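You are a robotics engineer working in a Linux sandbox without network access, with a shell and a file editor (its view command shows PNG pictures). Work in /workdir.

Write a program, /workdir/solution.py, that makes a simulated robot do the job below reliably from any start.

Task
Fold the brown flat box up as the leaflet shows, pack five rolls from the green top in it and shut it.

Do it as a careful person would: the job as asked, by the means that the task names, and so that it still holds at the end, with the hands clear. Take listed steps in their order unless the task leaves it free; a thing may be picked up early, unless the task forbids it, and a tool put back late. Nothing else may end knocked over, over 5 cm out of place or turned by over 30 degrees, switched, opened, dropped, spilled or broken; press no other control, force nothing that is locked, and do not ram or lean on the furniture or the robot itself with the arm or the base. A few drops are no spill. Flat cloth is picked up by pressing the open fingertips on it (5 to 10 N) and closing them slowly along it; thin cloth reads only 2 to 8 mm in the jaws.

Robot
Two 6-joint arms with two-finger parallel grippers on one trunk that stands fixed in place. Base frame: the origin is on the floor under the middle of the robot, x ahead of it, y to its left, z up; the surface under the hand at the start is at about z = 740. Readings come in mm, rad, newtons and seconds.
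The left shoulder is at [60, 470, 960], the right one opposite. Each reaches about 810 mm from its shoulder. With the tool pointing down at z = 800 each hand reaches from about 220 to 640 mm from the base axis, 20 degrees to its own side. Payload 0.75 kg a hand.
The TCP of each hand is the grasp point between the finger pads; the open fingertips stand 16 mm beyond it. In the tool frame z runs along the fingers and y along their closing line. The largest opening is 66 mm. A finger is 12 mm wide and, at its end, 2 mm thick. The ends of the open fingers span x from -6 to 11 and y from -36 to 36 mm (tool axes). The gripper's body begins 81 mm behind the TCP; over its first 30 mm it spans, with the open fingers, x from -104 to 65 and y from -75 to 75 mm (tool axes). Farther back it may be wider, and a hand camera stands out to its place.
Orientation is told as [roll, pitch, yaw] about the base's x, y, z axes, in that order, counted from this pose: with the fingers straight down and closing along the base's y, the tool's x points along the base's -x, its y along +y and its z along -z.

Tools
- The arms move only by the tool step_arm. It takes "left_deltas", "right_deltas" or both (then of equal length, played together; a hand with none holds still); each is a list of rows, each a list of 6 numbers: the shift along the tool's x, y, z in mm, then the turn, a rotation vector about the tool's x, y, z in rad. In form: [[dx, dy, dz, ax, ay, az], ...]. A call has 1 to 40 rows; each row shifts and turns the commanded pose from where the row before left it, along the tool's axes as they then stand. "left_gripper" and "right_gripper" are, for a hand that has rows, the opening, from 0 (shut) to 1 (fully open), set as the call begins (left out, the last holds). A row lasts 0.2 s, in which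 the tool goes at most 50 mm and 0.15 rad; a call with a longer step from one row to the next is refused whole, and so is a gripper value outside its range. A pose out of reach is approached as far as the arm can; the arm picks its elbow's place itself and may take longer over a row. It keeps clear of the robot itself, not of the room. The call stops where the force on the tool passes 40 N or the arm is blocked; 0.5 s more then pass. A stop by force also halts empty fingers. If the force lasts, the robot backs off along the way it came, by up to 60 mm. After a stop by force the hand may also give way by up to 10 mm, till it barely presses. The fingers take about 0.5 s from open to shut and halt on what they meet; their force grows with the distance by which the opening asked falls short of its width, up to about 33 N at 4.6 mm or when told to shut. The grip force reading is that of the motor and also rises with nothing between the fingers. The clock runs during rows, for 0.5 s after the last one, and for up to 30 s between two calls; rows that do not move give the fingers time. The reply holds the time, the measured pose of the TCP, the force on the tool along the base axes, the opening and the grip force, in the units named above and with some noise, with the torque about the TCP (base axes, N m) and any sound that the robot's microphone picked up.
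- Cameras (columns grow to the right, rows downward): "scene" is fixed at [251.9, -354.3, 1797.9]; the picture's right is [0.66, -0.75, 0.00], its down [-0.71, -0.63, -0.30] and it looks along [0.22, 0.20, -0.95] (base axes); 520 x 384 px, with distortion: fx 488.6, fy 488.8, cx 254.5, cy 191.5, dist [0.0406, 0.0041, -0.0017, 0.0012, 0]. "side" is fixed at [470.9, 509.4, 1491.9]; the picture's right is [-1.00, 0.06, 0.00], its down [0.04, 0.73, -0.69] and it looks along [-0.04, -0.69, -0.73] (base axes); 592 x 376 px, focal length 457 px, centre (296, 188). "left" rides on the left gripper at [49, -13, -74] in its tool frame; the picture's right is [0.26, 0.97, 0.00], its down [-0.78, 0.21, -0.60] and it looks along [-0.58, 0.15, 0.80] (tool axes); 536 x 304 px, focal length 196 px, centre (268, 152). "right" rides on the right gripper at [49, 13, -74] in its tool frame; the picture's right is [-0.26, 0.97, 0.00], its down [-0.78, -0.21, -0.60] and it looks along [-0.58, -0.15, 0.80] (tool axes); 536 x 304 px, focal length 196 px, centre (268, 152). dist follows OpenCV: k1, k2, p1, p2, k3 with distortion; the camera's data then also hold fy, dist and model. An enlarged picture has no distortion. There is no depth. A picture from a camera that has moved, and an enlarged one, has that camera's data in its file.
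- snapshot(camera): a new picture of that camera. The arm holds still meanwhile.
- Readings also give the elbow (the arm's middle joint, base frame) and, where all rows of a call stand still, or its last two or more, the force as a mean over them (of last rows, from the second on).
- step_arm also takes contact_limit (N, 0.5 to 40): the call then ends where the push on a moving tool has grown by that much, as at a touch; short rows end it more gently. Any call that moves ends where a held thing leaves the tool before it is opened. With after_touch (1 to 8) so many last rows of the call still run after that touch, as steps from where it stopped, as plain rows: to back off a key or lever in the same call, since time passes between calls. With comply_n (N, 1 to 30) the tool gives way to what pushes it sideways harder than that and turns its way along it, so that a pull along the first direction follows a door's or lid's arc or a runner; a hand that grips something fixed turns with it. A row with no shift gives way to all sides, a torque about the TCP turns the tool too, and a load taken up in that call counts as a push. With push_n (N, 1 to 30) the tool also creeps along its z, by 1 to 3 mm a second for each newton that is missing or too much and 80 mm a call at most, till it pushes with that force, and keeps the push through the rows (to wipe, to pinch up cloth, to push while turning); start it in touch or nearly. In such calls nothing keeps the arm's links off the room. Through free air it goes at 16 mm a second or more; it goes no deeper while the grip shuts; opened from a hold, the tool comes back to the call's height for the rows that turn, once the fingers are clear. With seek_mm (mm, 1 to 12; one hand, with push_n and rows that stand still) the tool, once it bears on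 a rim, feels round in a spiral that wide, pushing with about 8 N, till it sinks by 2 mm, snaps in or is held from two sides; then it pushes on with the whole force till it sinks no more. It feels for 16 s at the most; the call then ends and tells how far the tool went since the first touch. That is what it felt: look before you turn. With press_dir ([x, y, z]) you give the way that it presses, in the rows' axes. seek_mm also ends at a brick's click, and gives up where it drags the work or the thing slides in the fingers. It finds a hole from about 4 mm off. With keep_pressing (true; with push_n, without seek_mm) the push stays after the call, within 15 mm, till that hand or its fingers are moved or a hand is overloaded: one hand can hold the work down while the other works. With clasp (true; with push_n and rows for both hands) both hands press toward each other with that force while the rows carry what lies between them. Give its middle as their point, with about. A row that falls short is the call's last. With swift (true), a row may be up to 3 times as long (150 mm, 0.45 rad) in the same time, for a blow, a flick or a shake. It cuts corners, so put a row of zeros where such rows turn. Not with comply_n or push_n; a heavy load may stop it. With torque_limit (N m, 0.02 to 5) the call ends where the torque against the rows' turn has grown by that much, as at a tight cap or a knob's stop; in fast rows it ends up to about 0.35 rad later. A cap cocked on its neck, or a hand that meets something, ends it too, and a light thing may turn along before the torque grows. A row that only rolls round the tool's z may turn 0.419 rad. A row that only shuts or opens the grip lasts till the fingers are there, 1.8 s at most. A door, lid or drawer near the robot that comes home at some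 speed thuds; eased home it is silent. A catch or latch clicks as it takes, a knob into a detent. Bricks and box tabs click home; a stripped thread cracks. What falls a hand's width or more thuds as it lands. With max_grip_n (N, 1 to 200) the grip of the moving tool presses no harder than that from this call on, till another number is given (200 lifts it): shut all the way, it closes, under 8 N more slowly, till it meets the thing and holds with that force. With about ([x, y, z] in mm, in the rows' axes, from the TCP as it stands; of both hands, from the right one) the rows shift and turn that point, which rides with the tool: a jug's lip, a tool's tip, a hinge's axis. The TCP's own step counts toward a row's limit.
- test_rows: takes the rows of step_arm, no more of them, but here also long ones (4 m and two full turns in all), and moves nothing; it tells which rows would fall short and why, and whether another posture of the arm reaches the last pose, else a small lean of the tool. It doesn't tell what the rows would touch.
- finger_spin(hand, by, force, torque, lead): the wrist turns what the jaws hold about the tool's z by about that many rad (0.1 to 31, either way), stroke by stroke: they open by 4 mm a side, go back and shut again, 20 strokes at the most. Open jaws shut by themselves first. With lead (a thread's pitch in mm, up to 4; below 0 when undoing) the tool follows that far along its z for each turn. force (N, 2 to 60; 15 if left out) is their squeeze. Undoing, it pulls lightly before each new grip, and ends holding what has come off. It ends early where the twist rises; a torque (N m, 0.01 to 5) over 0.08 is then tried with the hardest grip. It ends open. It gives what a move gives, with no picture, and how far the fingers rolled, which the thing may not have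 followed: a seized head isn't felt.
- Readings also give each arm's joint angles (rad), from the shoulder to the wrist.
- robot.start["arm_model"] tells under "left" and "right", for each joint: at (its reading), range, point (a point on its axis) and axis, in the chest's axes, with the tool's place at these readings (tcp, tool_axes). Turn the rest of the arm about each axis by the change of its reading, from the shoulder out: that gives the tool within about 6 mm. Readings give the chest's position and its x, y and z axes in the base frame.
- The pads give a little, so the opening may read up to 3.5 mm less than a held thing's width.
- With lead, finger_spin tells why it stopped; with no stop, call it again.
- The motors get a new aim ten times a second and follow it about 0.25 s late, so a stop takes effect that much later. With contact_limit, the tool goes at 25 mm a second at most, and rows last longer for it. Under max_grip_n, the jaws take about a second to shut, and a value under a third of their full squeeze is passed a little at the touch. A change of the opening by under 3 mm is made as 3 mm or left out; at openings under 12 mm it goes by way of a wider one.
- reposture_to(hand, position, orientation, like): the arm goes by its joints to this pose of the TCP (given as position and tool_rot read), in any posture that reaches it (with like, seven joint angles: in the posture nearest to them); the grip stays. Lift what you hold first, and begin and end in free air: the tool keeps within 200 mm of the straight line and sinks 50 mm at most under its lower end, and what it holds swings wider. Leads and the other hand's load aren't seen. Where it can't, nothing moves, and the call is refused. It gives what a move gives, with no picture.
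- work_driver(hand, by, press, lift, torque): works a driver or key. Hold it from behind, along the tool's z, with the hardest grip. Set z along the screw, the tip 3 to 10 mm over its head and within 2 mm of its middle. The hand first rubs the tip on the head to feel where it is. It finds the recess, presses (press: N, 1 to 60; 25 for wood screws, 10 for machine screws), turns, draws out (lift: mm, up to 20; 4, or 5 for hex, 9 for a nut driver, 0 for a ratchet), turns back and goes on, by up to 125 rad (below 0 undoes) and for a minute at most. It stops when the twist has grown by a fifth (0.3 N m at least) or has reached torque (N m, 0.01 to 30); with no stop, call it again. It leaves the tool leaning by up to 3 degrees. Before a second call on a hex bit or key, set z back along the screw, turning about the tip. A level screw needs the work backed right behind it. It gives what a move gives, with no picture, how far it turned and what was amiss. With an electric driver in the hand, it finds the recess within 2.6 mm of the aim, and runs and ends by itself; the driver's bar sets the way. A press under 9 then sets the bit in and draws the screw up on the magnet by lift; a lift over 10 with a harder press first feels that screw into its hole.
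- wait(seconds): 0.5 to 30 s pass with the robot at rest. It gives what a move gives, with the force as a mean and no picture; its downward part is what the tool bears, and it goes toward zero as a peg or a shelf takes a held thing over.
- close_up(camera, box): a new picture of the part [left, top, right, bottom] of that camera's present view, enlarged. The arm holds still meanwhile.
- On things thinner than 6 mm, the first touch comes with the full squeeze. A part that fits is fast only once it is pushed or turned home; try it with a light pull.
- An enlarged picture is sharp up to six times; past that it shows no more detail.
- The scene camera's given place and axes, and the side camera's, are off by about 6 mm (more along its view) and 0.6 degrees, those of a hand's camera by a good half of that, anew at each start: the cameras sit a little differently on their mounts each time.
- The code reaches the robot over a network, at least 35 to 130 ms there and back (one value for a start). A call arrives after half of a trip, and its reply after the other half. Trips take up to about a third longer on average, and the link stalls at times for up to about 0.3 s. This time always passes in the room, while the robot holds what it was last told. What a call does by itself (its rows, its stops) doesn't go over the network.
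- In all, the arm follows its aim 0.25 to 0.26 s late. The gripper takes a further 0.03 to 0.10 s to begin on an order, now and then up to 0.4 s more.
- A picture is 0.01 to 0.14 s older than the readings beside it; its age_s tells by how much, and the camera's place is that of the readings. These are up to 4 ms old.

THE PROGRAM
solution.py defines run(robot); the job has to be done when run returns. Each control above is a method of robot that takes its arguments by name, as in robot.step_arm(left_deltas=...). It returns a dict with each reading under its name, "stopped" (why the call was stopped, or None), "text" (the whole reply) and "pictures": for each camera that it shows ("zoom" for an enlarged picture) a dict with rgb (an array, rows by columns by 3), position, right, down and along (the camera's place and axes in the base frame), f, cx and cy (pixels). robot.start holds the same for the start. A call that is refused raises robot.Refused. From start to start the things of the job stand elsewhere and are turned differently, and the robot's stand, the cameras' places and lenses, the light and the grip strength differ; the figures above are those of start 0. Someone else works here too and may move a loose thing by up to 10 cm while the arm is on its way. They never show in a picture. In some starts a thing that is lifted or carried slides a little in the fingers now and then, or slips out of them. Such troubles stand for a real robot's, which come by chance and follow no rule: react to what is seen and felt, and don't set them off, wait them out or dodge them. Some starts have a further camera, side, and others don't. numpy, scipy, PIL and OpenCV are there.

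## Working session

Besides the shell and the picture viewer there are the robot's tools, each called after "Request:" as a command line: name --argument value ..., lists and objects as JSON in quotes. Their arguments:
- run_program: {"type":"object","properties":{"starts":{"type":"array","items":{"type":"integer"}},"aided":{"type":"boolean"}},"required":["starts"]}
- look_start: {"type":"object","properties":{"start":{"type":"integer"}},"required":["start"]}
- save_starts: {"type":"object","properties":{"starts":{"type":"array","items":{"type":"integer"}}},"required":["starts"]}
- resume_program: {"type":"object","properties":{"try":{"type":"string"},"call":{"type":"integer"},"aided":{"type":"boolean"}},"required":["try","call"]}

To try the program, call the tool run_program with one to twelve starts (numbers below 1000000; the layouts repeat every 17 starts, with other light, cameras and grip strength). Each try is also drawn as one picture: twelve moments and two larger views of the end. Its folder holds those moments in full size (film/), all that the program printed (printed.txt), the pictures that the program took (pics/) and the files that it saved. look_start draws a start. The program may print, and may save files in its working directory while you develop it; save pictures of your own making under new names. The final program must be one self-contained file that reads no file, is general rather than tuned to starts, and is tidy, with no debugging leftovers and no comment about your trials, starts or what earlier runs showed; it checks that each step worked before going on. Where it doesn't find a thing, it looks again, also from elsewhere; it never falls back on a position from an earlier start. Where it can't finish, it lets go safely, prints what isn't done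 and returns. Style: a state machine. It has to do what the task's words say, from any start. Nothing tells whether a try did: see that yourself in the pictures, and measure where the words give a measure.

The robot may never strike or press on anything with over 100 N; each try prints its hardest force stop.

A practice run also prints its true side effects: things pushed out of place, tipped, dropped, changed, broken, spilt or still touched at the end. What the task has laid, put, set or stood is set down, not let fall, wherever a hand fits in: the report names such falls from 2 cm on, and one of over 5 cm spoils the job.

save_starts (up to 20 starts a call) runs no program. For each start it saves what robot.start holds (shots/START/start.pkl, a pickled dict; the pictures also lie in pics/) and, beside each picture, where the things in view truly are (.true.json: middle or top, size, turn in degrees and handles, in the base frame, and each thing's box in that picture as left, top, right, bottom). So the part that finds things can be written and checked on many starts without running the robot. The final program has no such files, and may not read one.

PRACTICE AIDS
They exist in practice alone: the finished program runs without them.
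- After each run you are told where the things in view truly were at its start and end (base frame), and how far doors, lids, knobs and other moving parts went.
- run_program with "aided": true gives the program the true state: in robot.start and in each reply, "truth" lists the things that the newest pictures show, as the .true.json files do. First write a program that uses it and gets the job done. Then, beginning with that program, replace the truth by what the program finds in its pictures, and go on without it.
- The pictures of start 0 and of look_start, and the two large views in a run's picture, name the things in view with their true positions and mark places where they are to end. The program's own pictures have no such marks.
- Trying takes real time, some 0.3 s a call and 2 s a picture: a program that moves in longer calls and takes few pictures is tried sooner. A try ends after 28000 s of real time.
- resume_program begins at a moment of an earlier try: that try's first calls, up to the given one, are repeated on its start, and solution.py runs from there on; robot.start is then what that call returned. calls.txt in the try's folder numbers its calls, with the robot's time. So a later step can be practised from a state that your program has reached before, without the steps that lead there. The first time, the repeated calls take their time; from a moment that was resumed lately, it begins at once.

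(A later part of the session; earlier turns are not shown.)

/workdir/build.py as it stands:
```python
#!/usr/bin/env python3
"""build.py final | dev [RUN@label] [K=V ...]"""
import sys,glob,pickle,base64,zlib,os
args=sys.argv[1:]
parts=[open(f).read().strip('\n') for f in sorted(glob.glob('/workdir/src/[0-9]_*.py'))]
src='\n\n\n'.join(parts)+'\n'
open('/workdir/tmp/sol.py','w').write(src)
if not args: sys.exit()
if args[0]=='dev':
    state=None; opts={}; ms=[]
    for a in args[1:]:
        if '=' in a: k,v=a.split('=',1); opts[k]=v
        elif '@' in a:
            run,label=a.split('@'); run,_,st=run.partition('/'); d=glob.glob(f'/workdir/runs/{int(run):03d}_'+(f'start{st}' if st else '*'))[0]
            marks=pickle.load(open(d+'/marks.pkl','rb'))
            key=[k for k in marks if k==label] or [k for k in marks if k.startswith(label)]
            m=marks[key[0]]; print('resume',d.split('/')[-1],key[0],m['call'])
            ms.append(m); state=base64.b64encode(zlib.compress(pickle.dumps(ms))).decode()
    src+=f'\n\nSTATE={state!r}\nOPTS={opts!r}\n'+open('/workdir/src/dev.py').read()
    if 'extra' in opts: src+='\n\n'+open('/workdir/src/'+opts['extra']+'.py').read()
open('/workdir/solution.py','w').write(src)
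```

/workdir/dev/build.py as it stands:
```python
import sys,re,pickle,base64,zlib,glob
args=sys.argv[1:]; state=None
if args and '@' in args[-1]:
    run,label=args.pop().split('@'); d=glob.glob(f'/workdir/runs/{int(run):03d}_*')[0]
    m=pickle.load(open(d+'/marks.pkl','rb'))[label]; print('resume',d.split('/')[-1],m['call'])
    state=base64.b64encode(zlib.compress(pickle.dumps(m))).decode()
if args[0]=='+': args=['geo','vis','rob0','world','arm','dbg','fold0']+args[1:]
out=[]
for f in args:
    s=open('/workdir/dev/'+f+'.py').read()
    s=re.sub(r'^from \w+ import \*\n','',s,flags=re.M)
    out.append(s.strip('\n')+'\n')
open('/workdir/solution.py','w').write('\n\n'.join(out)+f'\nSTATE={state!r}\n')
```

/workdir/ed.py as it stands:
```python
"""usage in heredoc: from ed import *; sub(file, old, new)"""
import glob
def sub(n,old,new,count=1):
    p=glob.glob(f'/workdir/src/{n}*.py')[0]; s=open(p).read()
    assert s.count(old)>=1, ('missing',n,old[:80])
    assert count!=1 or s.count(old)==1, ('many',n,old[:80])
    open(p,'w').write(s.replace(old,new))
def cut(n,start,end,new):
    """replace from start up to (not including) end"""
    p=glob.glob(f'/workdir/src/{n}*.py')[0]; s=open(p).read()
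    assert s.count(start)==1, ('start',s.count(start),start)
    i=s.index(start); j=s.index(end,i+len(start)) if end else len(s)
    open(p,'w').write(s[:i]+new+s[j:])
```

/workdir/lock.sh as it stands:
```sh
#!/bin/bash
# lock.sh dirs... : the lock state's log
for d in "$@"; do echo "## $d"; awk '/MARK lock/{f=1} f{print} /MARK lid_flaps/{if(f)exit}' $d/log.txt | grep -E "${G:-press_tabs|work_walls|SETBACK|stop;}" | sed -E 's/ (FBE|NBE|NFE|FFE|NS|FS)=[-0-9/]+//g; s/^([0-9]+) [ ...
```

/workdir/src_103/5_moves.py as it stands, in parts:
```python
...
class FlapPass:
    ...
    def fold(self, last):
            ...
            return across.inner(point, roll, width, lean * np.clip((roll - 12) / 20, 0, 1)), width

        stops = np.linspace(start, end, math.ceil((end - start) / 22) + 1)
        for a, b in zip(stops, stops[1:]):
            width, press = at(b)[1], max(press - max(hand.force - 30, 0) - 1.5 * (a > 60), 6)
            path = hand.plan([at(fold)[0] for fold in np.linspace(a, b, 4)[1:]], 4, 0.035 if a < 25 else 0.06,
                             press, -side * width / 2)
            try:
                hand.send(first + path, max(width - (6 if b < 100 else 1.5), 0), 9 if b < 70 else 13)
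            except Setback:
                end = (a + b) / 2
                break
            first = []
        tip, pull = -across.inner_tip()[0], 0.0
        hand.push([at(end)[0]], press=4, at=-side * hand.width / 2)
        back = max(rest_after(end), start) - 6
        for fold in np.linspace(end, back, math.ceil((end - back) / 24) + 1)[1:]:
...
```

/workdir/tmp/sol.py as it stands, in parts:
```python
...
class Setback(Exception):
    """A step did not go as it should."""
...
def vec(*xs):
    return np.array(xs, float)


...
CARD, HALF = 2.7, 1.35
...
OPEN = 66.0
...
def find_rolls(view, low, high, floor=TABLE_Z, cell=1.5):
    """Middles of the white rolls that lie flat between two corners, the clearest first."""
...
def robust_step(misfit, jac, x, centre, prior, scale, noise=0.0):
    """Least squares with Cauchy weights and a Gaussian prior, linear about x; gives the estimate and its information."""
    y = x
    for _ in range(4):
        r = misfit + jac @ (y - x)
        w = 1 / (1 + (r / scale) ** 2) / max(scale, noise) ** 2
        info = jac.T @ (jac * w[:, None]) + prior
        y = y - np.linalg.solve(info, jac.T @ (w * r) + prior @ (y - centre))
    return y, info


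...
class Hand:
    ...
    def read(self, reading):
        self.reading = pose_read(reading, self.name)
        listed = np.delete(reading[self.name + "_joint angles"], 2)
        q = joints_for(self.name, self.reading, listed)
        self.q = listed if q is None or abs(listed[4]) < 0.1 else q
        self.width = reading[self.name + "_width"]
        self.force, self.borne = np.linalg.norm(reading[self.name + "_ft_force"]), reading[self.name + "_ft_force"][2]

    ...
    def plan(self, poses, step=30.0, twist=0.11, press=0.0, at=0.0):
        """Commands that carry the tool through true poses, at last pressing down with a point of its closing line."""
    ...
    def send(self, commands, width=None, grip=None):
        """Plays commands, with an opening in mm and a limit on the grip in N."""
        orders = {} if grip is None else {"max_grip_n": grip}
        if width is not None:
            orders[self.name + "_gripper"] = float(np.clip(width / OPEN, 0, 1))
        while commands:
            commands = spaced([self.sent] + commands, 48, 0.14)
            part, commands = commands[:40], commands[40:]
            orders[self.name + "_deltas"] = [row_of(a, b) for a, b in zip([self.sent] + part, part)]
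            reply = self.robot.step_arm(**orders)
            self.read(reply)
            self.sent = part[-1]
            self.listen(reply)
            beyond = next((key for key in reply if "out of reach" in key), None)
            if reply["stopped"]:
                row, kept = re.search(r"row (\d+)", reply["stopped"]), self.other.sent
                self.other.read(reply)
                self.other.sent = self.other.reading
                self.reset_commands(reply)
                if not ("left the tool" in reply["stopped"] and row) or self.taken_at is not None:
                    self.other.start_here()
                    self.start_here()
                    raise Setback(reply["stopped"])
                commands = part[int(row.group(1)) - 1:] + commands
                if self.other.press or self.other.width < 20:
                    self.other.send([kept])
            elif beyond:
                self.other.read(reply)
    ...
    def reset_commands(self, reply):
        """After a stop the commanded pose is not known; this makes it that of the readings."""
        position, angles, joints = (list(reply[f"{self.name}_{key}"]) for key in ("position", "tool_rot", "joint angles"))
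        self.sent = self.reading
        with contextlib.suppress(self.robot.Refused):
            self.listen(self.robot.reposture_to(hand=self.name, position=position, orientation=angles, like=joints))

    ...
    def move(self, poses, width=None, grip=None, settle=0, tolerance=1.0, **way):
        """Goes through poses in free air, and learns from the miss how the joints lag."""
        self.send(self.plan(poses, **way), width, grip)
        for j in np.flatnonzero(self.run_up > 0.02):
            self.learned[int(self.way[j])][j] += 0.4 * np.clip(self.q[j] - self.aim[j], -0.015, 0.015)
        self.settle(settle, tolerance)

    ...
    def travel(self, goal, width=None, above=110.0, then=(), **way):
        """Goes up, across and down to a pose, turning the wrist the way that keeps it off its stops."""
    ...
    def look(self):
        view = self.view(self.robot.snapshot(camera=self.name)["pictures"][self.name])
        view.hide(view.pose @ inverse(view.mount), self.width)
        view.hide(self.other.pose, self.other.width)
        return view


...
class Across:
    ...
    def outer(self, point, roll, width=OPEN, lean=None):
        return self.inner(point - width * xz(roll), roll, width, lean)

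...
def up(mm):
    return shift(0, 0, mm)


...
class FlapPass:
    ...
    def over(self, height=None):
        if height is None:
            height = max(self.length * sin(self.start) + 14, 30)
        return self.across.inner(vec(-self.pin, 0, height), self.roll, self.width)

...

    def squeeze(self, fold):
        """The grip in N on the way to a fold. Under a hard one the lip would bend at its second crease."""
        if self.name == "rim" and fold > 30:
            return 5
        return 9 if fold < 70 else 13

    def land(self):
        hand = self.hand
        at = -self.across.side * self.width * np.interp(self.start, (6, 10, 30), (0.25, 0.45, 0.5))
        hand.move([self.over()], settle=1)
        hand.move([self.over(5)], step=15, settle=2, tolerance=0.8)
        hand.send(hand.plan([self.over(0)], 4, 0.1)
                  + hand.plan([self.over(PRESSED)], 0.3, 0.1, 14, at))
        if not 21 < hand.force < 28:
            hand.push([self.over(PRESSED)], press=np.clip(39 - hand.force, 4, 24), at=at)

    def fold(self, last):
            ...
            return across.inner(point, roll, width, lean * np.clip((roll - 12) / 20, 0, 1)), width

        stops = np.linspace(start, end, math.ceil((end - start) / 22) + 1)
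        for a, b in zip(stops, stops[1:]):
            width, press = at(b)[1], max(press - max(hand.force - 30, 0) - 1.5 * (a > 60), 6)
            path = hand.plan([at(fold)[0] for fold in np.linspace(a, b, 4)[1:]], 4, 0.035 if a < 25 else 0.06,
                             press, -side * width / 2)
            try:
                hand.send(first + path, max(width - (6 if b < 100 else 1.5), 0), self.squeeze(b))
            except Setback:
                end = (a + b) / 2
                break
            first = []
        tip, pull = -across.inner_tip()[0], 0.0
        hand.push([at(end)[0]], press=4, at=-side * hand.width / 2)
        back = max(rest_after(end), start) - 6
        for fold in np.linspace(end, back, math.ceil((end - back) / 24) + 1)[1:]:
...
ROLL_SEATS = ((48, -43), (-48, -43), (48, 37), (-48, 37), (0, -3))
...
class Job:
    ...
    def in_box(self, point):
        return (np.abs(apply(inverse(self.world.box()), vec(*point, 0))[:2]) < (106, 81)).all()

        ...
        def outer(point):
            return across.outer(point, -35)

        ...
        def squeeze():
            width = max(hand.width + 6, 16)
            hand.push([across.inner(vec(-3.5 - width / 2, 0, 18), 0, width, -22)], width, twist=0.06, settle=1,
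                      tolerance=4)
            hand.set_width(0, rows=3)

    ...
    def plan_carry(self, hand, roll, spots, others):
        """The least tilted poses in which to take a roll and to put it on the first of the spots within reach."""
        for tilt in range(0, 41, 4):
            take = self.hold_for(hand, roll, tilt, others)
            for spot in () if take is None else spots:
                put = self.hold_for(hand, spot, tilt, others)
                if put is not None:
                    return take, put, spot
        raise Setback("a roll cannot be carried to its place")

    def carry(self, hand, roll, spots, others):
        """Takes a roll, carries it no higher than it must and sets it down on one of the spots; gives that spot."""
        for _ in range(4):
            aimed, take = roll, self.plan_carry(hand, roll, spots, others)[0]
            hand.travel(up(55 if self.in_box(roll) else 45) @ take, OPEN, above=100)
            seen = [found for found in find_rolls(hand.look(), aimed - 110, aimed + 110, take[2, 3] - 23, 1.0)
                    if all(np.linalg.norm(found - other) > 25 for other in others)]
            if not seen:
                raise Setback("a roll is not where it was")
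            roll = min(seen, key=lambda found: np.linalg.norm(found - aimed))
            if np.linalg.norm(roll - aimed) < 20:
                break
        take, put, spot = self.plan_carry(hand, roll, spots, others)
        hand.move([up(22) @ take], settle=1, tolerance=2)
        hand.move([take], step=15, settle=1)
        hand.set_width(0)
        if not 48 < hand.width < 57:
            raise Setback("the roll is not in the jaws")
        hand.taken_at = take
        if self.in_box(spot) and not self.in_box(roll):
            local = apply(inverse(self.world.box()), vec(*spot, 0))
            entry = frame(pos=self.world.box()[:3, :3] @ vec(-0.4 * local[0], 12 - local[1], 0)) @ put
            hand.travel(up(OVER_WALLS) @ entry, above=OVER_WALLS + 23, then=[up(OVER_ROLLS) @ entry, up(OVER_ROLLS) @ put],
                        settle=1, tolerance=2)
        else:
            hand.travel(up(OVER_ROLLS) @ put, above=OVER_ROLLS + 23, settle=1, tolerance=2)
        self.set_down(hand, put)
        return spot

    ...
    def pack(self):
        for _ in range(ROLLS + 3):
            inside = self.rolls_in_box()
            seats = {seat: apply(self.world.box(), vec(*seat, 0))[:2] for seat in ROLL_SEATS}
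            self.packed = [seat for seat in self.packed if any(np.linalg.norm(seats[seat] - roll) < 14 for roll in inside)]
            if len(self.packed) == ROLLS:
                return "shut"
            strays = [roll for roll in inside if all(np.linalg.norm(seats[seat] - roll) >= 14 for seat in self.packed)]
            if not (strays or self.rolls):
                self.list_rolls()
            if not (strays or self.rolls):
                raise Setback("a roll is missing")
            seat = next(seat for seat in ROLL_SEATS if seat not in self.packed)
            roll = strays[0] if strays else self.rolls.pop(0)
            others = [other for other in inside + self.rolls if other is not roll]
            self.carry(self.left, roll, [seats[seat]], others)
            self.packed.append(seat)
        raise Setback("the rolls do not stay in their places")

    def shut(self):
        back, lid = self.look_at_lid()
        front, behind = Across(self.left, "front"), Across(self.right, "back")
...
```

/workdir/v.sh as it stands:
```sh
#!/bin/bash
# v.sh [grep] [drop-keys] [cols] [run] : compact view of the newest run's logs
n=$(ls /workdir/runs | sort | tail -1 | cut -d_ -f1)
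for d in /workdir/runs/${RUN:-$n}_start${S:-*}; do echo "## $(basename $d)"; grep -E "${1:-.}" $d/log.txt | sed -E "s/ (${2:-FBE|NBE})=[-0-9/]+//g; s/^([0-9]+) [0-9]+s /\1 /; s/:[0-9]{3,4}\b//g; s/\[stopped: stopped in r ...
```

```bash
cd /workdir; python3 - <<'E'
from ed import *
sub(5,"self.squeeze(b))","9 if b < 70 else 13)")
cut(5,"    def squeeze(self, fold):","    def land(self):",'''    def draw_in(self):
        """Draws the outer fingertip along the top against the flap's edge, so that the inner one lands as far from
        the crease as the jaws allow. If it stood on the rim, the lip would bend at its second crease instead."""
        hand, at = self.hand, self.across.side * self.width / 2

        def pose(height):
            return self.across.outer(vec(self.width - self.pin, 0, height - HALF), -6.5, self.width)

        down = hand.plan([pose(0)], 3, 0.05) + hand.plan([pose(-1)], 0.5, 0.1, 5, at)
        self.pin += 9
        hand.send(down + hand.plan([pose(-1)], 2, 0.1, 5, at))

''')
sub(5,"""        hand.move([self.over(5)], step=15, settle=2, tolerance=0.8)
""","""        hand.move([self.over(5)], step=15, settle=2, tolerance=0.8)
        if self.name == "rim":
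            self.draw_in()
""")
E
./build.py dev 105/6@lip. 105/7@lip. 105/11@lip. 105/1@lip. 105/14@lip. truth=0 setbacks=2 stop=back_ears
```

```text
resume 105_start6 lip.242 242
resume 105_start7 lip.248 248
resume 105_start11 lip.318 318
resume 105_start1 lip.284 284
resume 105_start14 lip.308 308
```

Request:
resume_program --try "105_start6" --call 242 --aided true

```text
start 6: the program ran to its end; ended at 446 s after 53 calls; force stops 0; side effects: none; picture: runs/106_start6/film.png
truly, at the start (base frame, mm): brown flat box middle [450.0, -174.0, 741.0], turned 171.0 degrees; roll middle [397.0, 75.0, 750.0], turned -90.0 degrees; brown flat box inside top [449.0, -176.0, 743.0], turned 171.0 degrees; roll middle [610.0, 74.0, 750.0], turned 110.0 degrees; roll middle [544.0, 189.0, 750.0], turned 81.0 degrees; roll middle [440.0, 222.0, 750.0], turned -47.0 degrees; roll middle [495.0, 76.0, 750.0], turned 17.0 degrees; brown flat box right side middle [318.0, -153.0, 741.0], turned to 0.0 degrees (shut 90.0, open 0.0); brown flat box front wall middle [467.0, -68.0, 741.0], turned to -0.0 degrees (shut 90.0, open 0.0); brown flat box right front ear middle [335.0, -47.0, 741.0], turned to -0.0 degrees (shut 90.0, open 0.0); brown flat box back wall middle [432.0, -281.0, 741.0], turned to -0.0 degrees (shut 90.0, open 0.0); brown flat box right back ear middle [301.0, -259.0, 741.0], turned to 0.0 degrees (shut 90.0, open 0.0); brown flat box wall top middle [472.0, -38.0, 741.0], turned to -0.0 degrees (shut 90.0, open 0.0); brown flat box inner wall middle [476.0, -9.0, 741.0], turned to -0.0 degrees (shut 90.0, open 0.0); brown flat box left side middle [581.0, -196.0, 741.0], turned to 0.0 degrees (shut 90.0, open 0.0);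 brown flat box left front ear middle [598.0, -90.0, 741.0], turned to -0.0 degrees (shut 90.0, open 0.0)
truly, at the end (base frame, mm): brown flat box middle [407.0, -287.0, 742.0], turned -172.0 degrees; roll middle [327.0, 211.0, 750.0], turned 35.0 degrees; brown flat box inside top [407.0, -289.0, 743.0], turned -172.0 degrees; roll middle [381.0, 250.0, 750.0], turned -50.0 degrees; roll middle [601.0, 212.0, 750.0], turned 121.0 degrees; roll middle [440.0, 222.0, 750.0], turned -47.0 degrees; roll middle [544.0, 189.0, 750.0], turned 81.0 degrees; brown flat box right front ear middle [280.0, -195.0, 767.0], turned to -0.6 degrees (shut 90.0, open 0.0); brown flat box front wall middle [393.0, -179.0, 742.0], turned to -0.0 degrees (shut 90.0, open 0.0); brown flat box right side middle [294.0, -302.0, 767.0], turned to 74.2 degrees (shut 90.0, open 0.0); brown flat box wall top middle [389.0, -150.0, 743.0], turned to 22.7 degrees (shut 90.0, open 0.0); brown flat box inner wall middle [386.0, -123.0, 754.0], turned to -0.6 degrees (shut 90.0, open 0.0); brown flat box left front ear middle [506.0, -165.0, 767.0], turned to 0.3 degrees (shut 90.0, open 0.0); brown flat box left side middle [520.0, -272.0, 767.0], turned to 74.3 degrees (shut 90.0, open 0.0); brown flat box right back ear middle [308.0, -408.0, 767.0], turned to -0.6 degrees (shut 90.0, open 0.0); brown flat box back wall middle [421.0, -394.0, 741.0], turned to 0.0 degrees (shut 90.0, open 0.0)
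truly, parts that move: brown flat box right side turns from 90 (shut) to 0 (open) degrees: 0 at the start, 0 to 140.5 on the way, 74.2 at the end; brown flat box front wall turns from 90 (shut) to 0 (open) degrees: -0 at the start, -0.2 to 0.4 on the way, -0 at the end; brown flat box right front ear turns from 90 (shut) to 0 (open) degrees: -0 at the start, -11.3 to -0 on the way, -0.6 at the end; brown flat box back wall turns from 90 (shut) to 0 (open) degrees: -0 at the start, -0 to 1 on the way, 0 at the end; brown flat box right back ear turns from 90 (shut) to 0 (open) degrees: 0 at the start, -11.3 to 0.1 on the way, -0.6 at the end; brown flat box wall top turns from 90 (shut) to 0 (open) degrees: -0 at the start, -0.1 to 48.7 on the way, 22.7 at the end; brown flat box inner wall turns from 90 (shut) to 0 (open) degrees: -0 at the start, -1.4 to 14.9 on the way, -0.6 at the end; brown flat box left side turns from 90 (shut) to 0 (open) degrees: 0 at the start, 0 to 139.2 on the way, 74.3 at the end
```

```bash
cd /workdir; ./v.sh "fold R|fold:|land|draw|SEE|SETB" "FBE|NBE|FFE|NFE|FS|NS" 130
```

```text
## 106_start6
244 SEE right measure_flap ok box 386 -258 1.2 err [-2.3 -2.6  0.2] rim=1/-0
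246 SEE right measure_flap ok box 385 -259 1.2 err [-2.8 -3.6  0.2] rim=3/-0
248 SEE right fold_flap ok box 386 -258 1.1 err [-2.2 -2.6  0.1] 
249 land R1 tip -1,165,29 miss -1,2,-1 w66 g0 F-10,-10,3 | box 388 -255 1 
250 land R1 tip -1,164,29 miss -1,1,-1 w66 g0 F12,11,-5 | box 388 -255 1 
251 land R2 tip -2,164,6 miss -2,0,1 w66 g0 F-1,-0,4 | box 388 -255 1 
252 land R1 tip 1,164,4 miss 1,-0,-1 w66 g0 F-9,-10,2 | box 388 -255 1 
253 land R1 tip 1,164,5 miss 1,0,-0 w66 g0 F9,10,-7 | box 388 -255 1 
254 draw_in R9 tip -1,159,5 miss -1,4,2 w66 g1 F9,15,-0 | box 388 -256 1 
255 land R3 tip -1,159,2 miss -1,4,3 w66 g0 F6,9,13 | box 388 -256 1 
256 land R1 tip -1,159,2 miss -1,4,3 w66 g0 F4,6,23 | rim=1 box 388 -256 1 
257 fold R1 tip -1,158,2 miss -1,4,3 w65 g9 F3,5,22 | rim=1 box 388 -256 1 
258 fold R11 tip -2,154,12 miss -2,1,2 w64 g6 F7,13,13 | inner=10 rim=11 box 390 -259 2 
259 fold R9 tip -2,146,18 miss -2,-2,1 w60 g4 F1,7,14 | inner=14 rim=22 box 395 -265 4 
260 fold R6 tip -2,138,24 miss -2,-2,0 w57 g4 F3,11,28 | inner=15 rim=35 box 398 -269 5 
261 fold R1 tip -1,135,25 miss -1,-4,1 w55 g0 F-4,-1,2 | inner=-1 rim=11 box 398 -270 5 [held 1]
263 fold R1 tip -1,136,24 miss -1,-4,1 w55 g0 F-4,-4,12 | inner=-1 rim=11 box 398 -270 5 
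264 fold R3 tip 2,146,21 miss 2,-0,4 w65 g0 F-4,-2,-2 | inner=-1 rim=11 box 399 -269 5 
265 fold R3 tip 3,149,11 miss 3,-1,3 w65 g0 F-7,-9,12 | inner=-1 rim=11 box 399 -269 5 
266 fold R5 tip 0,151,81 miss 0,1,1 w65 g0 F1,-1,-6 | inner=-1 rim=11 box 399 -269 5 
268 SEE right measure_flap ok box 395 -271 5.1 err [-3.5 -2.2  0.1] rim=11/11
270 SEE right measure_flap ok box 395 -272 5.2 err [-3.6 -3.2  0.2] rim=15/11
272 SEE right fold_flap ok box 396 -271 5.2 err [-3.1 -2.4  0.2] 
273 land R1 tip 1,163,32 miss 1,1,1 w65 g0 F-10,-9,2 | inner=-1 rim=11 box 399 -269 5 
274 land R1 tip 1,163,31 miss 1,1,1 w65 g0 F3,3,4 | inner=-1 rim=11 box 399 -269 5 
275 land R2 tip 2,164,6 miss 2,2,1 w65 g0 F2,1,4 | inner=-1 rim=11 box 399 -269 5 
276 land R1 tip 1,163,4 miss 1,1,-2 w65 g0 F2,2,3 | inner=-1 rim=11 box 399 -269 5 
277 land R1 tip -2,160,4 miss -2,-2,-2 w65 g0 F11,9,-6 | inner=-1 rim=11 box 399 -269 5 
278 draw_in R9 tip 0,157,4 miss 0,3,2 w65 g1 F10,13,-1 | inner=-1 rim=11 box 399 -270 5 
279 land R3 tip 1,156,3 miss 1,3,3 w65 g1 F4,4,12 | rim=12 box 399 -271 5 
280 land R1 tip 1,156,3 miss 1,3,3 w65 g0 F5,4,22 | rim=13 box 399 -271 5 
281 fold R1 tip 1,156,3 miss 1,3,3 w65 g9 F5,5,21 | rim=13 box 399 -271 5 
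282 fold R11 tip -0,151,11 miss -0,1,2 w64 g9 F7,10,14 | inner=7 rim=24 box 401 -274 6 
283 fold R6 tip -1,143,17 miss -1,-2,1 w60 g6 F7,10,14 | inner=12 rim=34 box 406 -279 8 
284 fold R6 tip -1,137,23 miss -1,-2,1 w57 g6 F3,11,28 | inner=14 rim=48 box 407 -280 9 
285 fold R1 tip -1,137,23 miss -1,1,1 w54 g0 F-4,-1,1 | inner=11 rim=48 box 407 -284 8 [held 1]
287 fold R1 tip 0,136,23 miss 0,-0,1 w54 g0 F2,3,7 | inner=11 rim=49 box 407 -285 8 
288 fold R4 tip 3,143,19 miss 3,-1,4 w64 g0 F-4,-2,-1 | rim=23 box 407 -287 7 
289 fold R4 tip 4,144,8 miss 4,-3,3 w64 g1 F-8,-10,10 | rim=23 box 407 -287 7 
290 fold R5 tip 2,147,79 miss 2,-1,1 w64 g0 F-1,-1,-7 | rim=23 box 407 -287 8 
292 SEE right measure_flap ok box 405 -289 7.6 err [-2.3 -1.9 -0.4] rim=23/23
294 SEE right measure_flap ok box 405 -289 7.7 err [-2.4 -2.4 -0.3] rim=21/23
```

```bash
cd /workdir; N=40 ./lock.sh runs/105_start11; awk '/MARK pack/{f=1} /MARK shut/{f=0} f' runs/105_start10/log.txt | sed -E 's/ (FBE|NBE|NFE|FFE|NS|FS|FW|NW|tuck|front|rim|inner|back|lid)=[-0-9/]+//g; s/^([0-9]+) [0-9]+s /\1 /' | cut -c1-130 | grep -B9 -A14 SETBACK
```

```text
## runs/105_start11
519 P R8 tip 90,69,114 miss 2,3,14 w66 g0 F-15,-13,1 | inner=115 rim=65 box 383 -80 -2 
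520 SEE right P ok box 380 -84 -1.8 err [-2.8 -3.8  0.2] inner=110/115
521 P R7 tip 90,81,71 miss 2,2,8 w14 g0 F4,3,5 | inner=115 rim=65 box 383 -80 -1 UP 743 0 
522 P R1 tip 89,79,65 miss 1,0,2 w14 g0 F2,2,5 | inner=115 rim=65 box 383 -80 -1 UP 743 0 
523 P R1 tip 88,80,63 miss -0,1,0 w14 g0 F-14,-14,1 | inner=115 rim=65 box 383 -80 -1 UP 743 0 
524 P R8 tip 89,78,58 miss 1,-1,2 w14 g0 F-3,0,10 | inner=115 rim=65 box 383 -80 -1 UP 743 1 
525 P R7 tip 89,77,57 miss 1,-2,2 w14 g0 F1,8,18 | inner=114 rim=66 box 382 -80 -1 UP 743 1 
526 W L4 tip -44,81,16 miss -2,-0,-3 w9 g33 F-4,12,8 | inner=107 rim=73 box 382 -81 -2 
527 W L4 tip -45,83,16 miss -3,-1,-4 w11 g33 F-5,15,6 | inner=101 rim=80 box 382 -81 -1 [heard: click, click]
528 P R4 tip 86,70,50 miss -2,-9,-25 w14 g0 F7,4,-24 | inner=101 rim=80 box 387 -79 1 UP 746 3 
   STOP ([-0.7, 9.7, 15.0], [6.7, 3.5, -24.1]) after [0.9, -0.7, 1.1] [-8.8, -8.1, -1.4]
529 P R3 tip 82,64,40 miss -6,44,-70 w14 g0 F-9,-8,-1 | inner=101 rim=80 box 387 -79 1 UP 745 2 
!!! SETBACK lock stopped in row 2 (right hand): the force on the tool passed its limit at 40 N (the readings are from after t
=== MARK pack.716 real 630
717 rolls_in_box:1308 L14 tip -41,82,125 miss -1,-3,0 w66 g0 F11,-11,-2 | box 404 28 0 
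718 SEE left rolls_in_box:1308 ok clash 0.01 0.1s box 401 27 -0.6 err [-3.3 -0.9 -0.6]
!!! SETBACK pack a roll cannot be carried to its place plan_carry:1672 <- carry:1677 <- pack:1881
719 park:1234 L16 tip -108,400,246 miss -1,-1,2 w66 g0 F10,-3,4 | box 404 28 0 
720 SEE scene locate:1261 ok clash 0.03 0.3s box 400 26 -0.7 err [-4.1 -1.6 -0.7]
=== MARK pack.720 real 633
721 rolls_in_box:1308 L14 tip -42,81,123 miss -2,-4,-2 w66 g0 F-10,10,-0 | box 404 28 0 
722 SEE left rolls_in_box:1308 ok clash 0.01 0.4s box 400 27 -0.6 err [-3.5 -0.9 -0.6]
723 carry:1678 L8 tip -5,181,54 miss 1,2,2 w66 g0 F1,-2,4 | box 404 28 0 
725 carry:1687 L1 tip -5,183,30 miss 1,1,1 w66 g0 F1,-2,5 | box 404 28 0 
726 carry:1688 L2 tip -3,182,11 miss 3,1,4 w66 g0 F-1,2,10 | box 404 28 0 
727 carry:1688 L1 tip -3,182,10 miss 3,1,3 w66 g0 F-5,8,11 | box 404 28 0 
728 carry:1689 L2 tip -4,183,8 miss 2,1,1 w53 g33 F-3,3,11 | box 404 28 0 
729 carry:1696 L13 tip 52,-40,31 miss 3,5,-6 w53 g33 F-14,16,2 | box 404 28 0 
730 carry:1696 L1 tip 47,-46,37 miss -1,-1,-0 w53 g33 F17,-19,-4 | box 404 28 0 
731 set_down:1705 L2 tip 46,-46,12 miss -2,-1,1 w53 g33 F3,-2,4 | box 404 28 0 
732 set_down:1705 L1 tip 46,-46,11 miss -2,-1,0 w53 g33 F-4,3,5 | box 404 28 0 
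```

```bash
cd /workdir; python3 - <<'E'
from ed import *
sub(4,"""            self.read(reply)
            self.sent = part[-1]
""","""            self.read(reply)
            self.other.read(reply)
            self.sent = part[-1]
""")
sub(4,"""                self.other.read(reply)
                self.other.sent = self.other.reading
""","""                self.other.sent = self.other.reading
""")
sub(4,"""                self.other.read(reply)
                self.reset_commands(reply)
""","""                self.reset_commands(reply)
""")
sub(6,'''        """The least tilted poses in which to take a roll and to put it on the first of the spots within reach."""''',
'''        """The least tilted poses to take a roll and to put it on the first of the spots within reach, or None."""''')
sub(6,"""                    return take, put, spot
        raise Setback("a roll cannot be carried to its place")
""","""                    return take, put, spot
        return None
""")
cut(6,"""        for _ in range(4):
            aimed, take = roll""","""        hand.move([up(22) @ take]""","""        aimed = None
        for _ in range(5):
            plan = self.plan_carry(hand, roll, spots, others)
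            if plan is None:
                raise Setback("a roll cannot be carried to its place")
            take, put, spot = plan
            if aimed is not None and np.linalg.norm(roll - aimed) < 20:
                break
            hand.travel(up(55 if self.in_box(roll) else 45) @ take, OPEN, above=100)
            seen = [found for found in find_rolls(hand.look(), roll - 110, roll + 110, take[2, 3] - 23, 1.0)
                    if all(np.linalg.norm(found - other) > 25 for other in others)]
            if not seen:
                raise Setback("a roll is not where it was")
            aimed, roll = roll, min(seen, key=lambda found: np.linalg.norm(found - roll))
        else:
            raise Setback("a roll does not stay where it is")
""")
cut(6,"""            seat = next(seat for seat in ROLL_SEATS if seat not in self.packed)""","""        raise Setback("the rolls do not stay in their places")""","""            seat = next(seat for seat in ROLL_SEATS if seat not in self.packed)
            for roll in strays or self.rolls:
                others = [other for other in inside + self.rolls if other is not roll]
                if self.plan_carry(self.left, roll, [seats[seat]], others):
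                    break
            self.rolls = [other for other in self.rolls if other is not roll]
            self.carry(self.left, roll, [seats[seat]], others)
            self.packed.append(seat)
""")
E
./build.py; grep -h "FAIL" runs/105_start*/log.txt runs/103_start*/log.txt runs/098_start*/log.txt | grep -v "look_at_lid\|roll_lip_over\|check" | cut -c1-170 | uniq -w 12; grep -n "FAIL" runs/105_start9/log.txt | cut -c1-60
```

```text
521 SEE right press_tabs_home:1575 FAIL clash 0.63 0.1s box 397 -80 0.8 err [18.3 -3.8 -0.2] 
924 SEE scene recover:1950 FAIL clash 0.25 0.5s box 389 85 0.1 err [-1.8 41.7  0.1] front=91/20 rim=73/39 inner=101/68 tuck=89/82 NFE=90/81
929 SEE scene recover:1950 FAIL clash 0.25 0.5s box 389 85 0.1 err [-1.8 41.6  0.1] front=91/20 rim=73/39 inner=101/68 tuck=90/82 NFE=90/81
934 SEE scene recover:1950 FAIL clash 0.24 0.5s box 389 85 0.1 err [-1.8 41.6  0.1] front=91/20 rim=73/39 inner=101/68 tuck=90/82 NFE=90/81
944 SEE scene recover:1950 FAIL clash 0.24 0.5s box 389 85 0.1 err [-1.8 41.5  0.1] front=91/20 rim=73/39 inner=101/68 tuck=70/82 NFE=91/81
714 SEE right measure_flap:1411 FAIL clash 0.73 0.3s box 398 -99 -4.7 err [ -7.9 -34.5   0.3] tuck=89/40 NBE=82/87
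261 SEE right measure_flap:1397 FAIL clash 0.29 0.4s box 406 -252 -1.3 err [ 9.  -6.4 -1.3] FS=87/70
263 SEE scene locate:1247 FAIL clash 0.54 0.2s box 396 -252 -1.3 err [-1.  -6.  -1.3] 
297 SEE right measure_flap:1397 FAIL clash 1.00 0.1s box 422 -253 -0.1 err [19.8 -8.7 -1.1] FS=78/73
521 SEE scene locate:1247 FAIL clash 0.63 0.2s box 376 -108 -7.6 err [-1.   0.  -0.6] 
440 SEE scene locate:1247 FAIL clash 0.67 0.2s box 404 -68 8.5 err [ 7.   1.  -0.5] rim=64/37
479 SEE scene locate:1247 FAIL clash 0.74 0.2s box 404 -84 9.5 err [ 5.  -1.  -0.5] 
94 SEE scene locate:1247 FAIL clash 0.40 0.1s box 444 -292 -8.1 err [8.  6.  1.9] 
272 SEE right bring:1372 FAIL clash 0.43 0.1s box 395 -85 0.0 err [-3. -2.  1.] rim=23/6 inner=-0/20
394 SEE scene locate:1247 FAIL clash 0.73 0.2s box 400 -104 -1.1 err [ 2.  -1.  -0.1] 
433 SEE scene locate:1247 FAIL clash 0.69 0.2s box 400 -132 -0.4 err [ 4.  -1.  -1.4] 
436 SEE right bring:1363 FAIL clash 0.36 0.1s box 394 -131 1.0 err [-1.9 -0.4  0. ] rim=31/14 inner=15/44 FFE=96/88 NFE=92/87 NBE=93/89
487 SEE scene locate:1247 FAIL clash 0.66 0.2s box 404 -112 -1.1 err [ 7.  -2.  -1.1] 
463 SEE scene locate:1247 FAIL clash 0.67 0.2s box 376 -112 -13.0 err [ 9. -1. -4.] 
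700 SEE right measure_flap:1392 FAIL clash 0.81 0.4s box 410 -73 -5.6 err [-13.8 -29.4   0.4] tuck=86/40
238 SEE right measure_flap:1392 FAIL clash 0.26 1.6s box 397 -237 -1.7 err [14.1 -6.1 -0.7] FS=86/67
516 SEE scene locate:1242 FAIL clash 0.50 0.2s box 500 -120 -4.3 err [ 2.  -5.  -2.3] 
526 SEE right bring:1367 FAIL clash 0.83 0.1s box 395 -85 0.0 err [-4. -8.  1.] rim=57/44 inner=36/56 NS=89/74
582 SEE scene locate:1242 FAIL clash 0.54 0.2s box 400 -100 -0.4 err [ 1.  -5.  -1.4] 
578 SEE right press_tabs_home:1553 FAIL clash 0.99 0.0s box 403 -84 2.9 err [  2.6 -42.2   3.9] rim=70/94 inner=110/85 FBE=87/78
706 SEE right press_tabs_home:1553 FAIL clash 1.00 0.0s box 397 -74 2.3 err [  6.6 -41.1   1.3] rim=70/94 inner=110/85 FBE=87/78
237 SEE right bring:1358 FAIL clash 0.65 0.3s box 379 -262 3.6 err [-1.1 -1.7  0.6] 
718:714 SEE right measure_flap:1411 FAIL clash 0.73 0.3s box
719:714 SEE right measure_flap:1411 FAIL clash 0.73 0.4s box
```

```bash
cd /workdir; ./build.py dev truth=0 setbacks=6; python3 -c "import ast;ast.parse(open('solution.py').read())"
```

```text
(no output)
```

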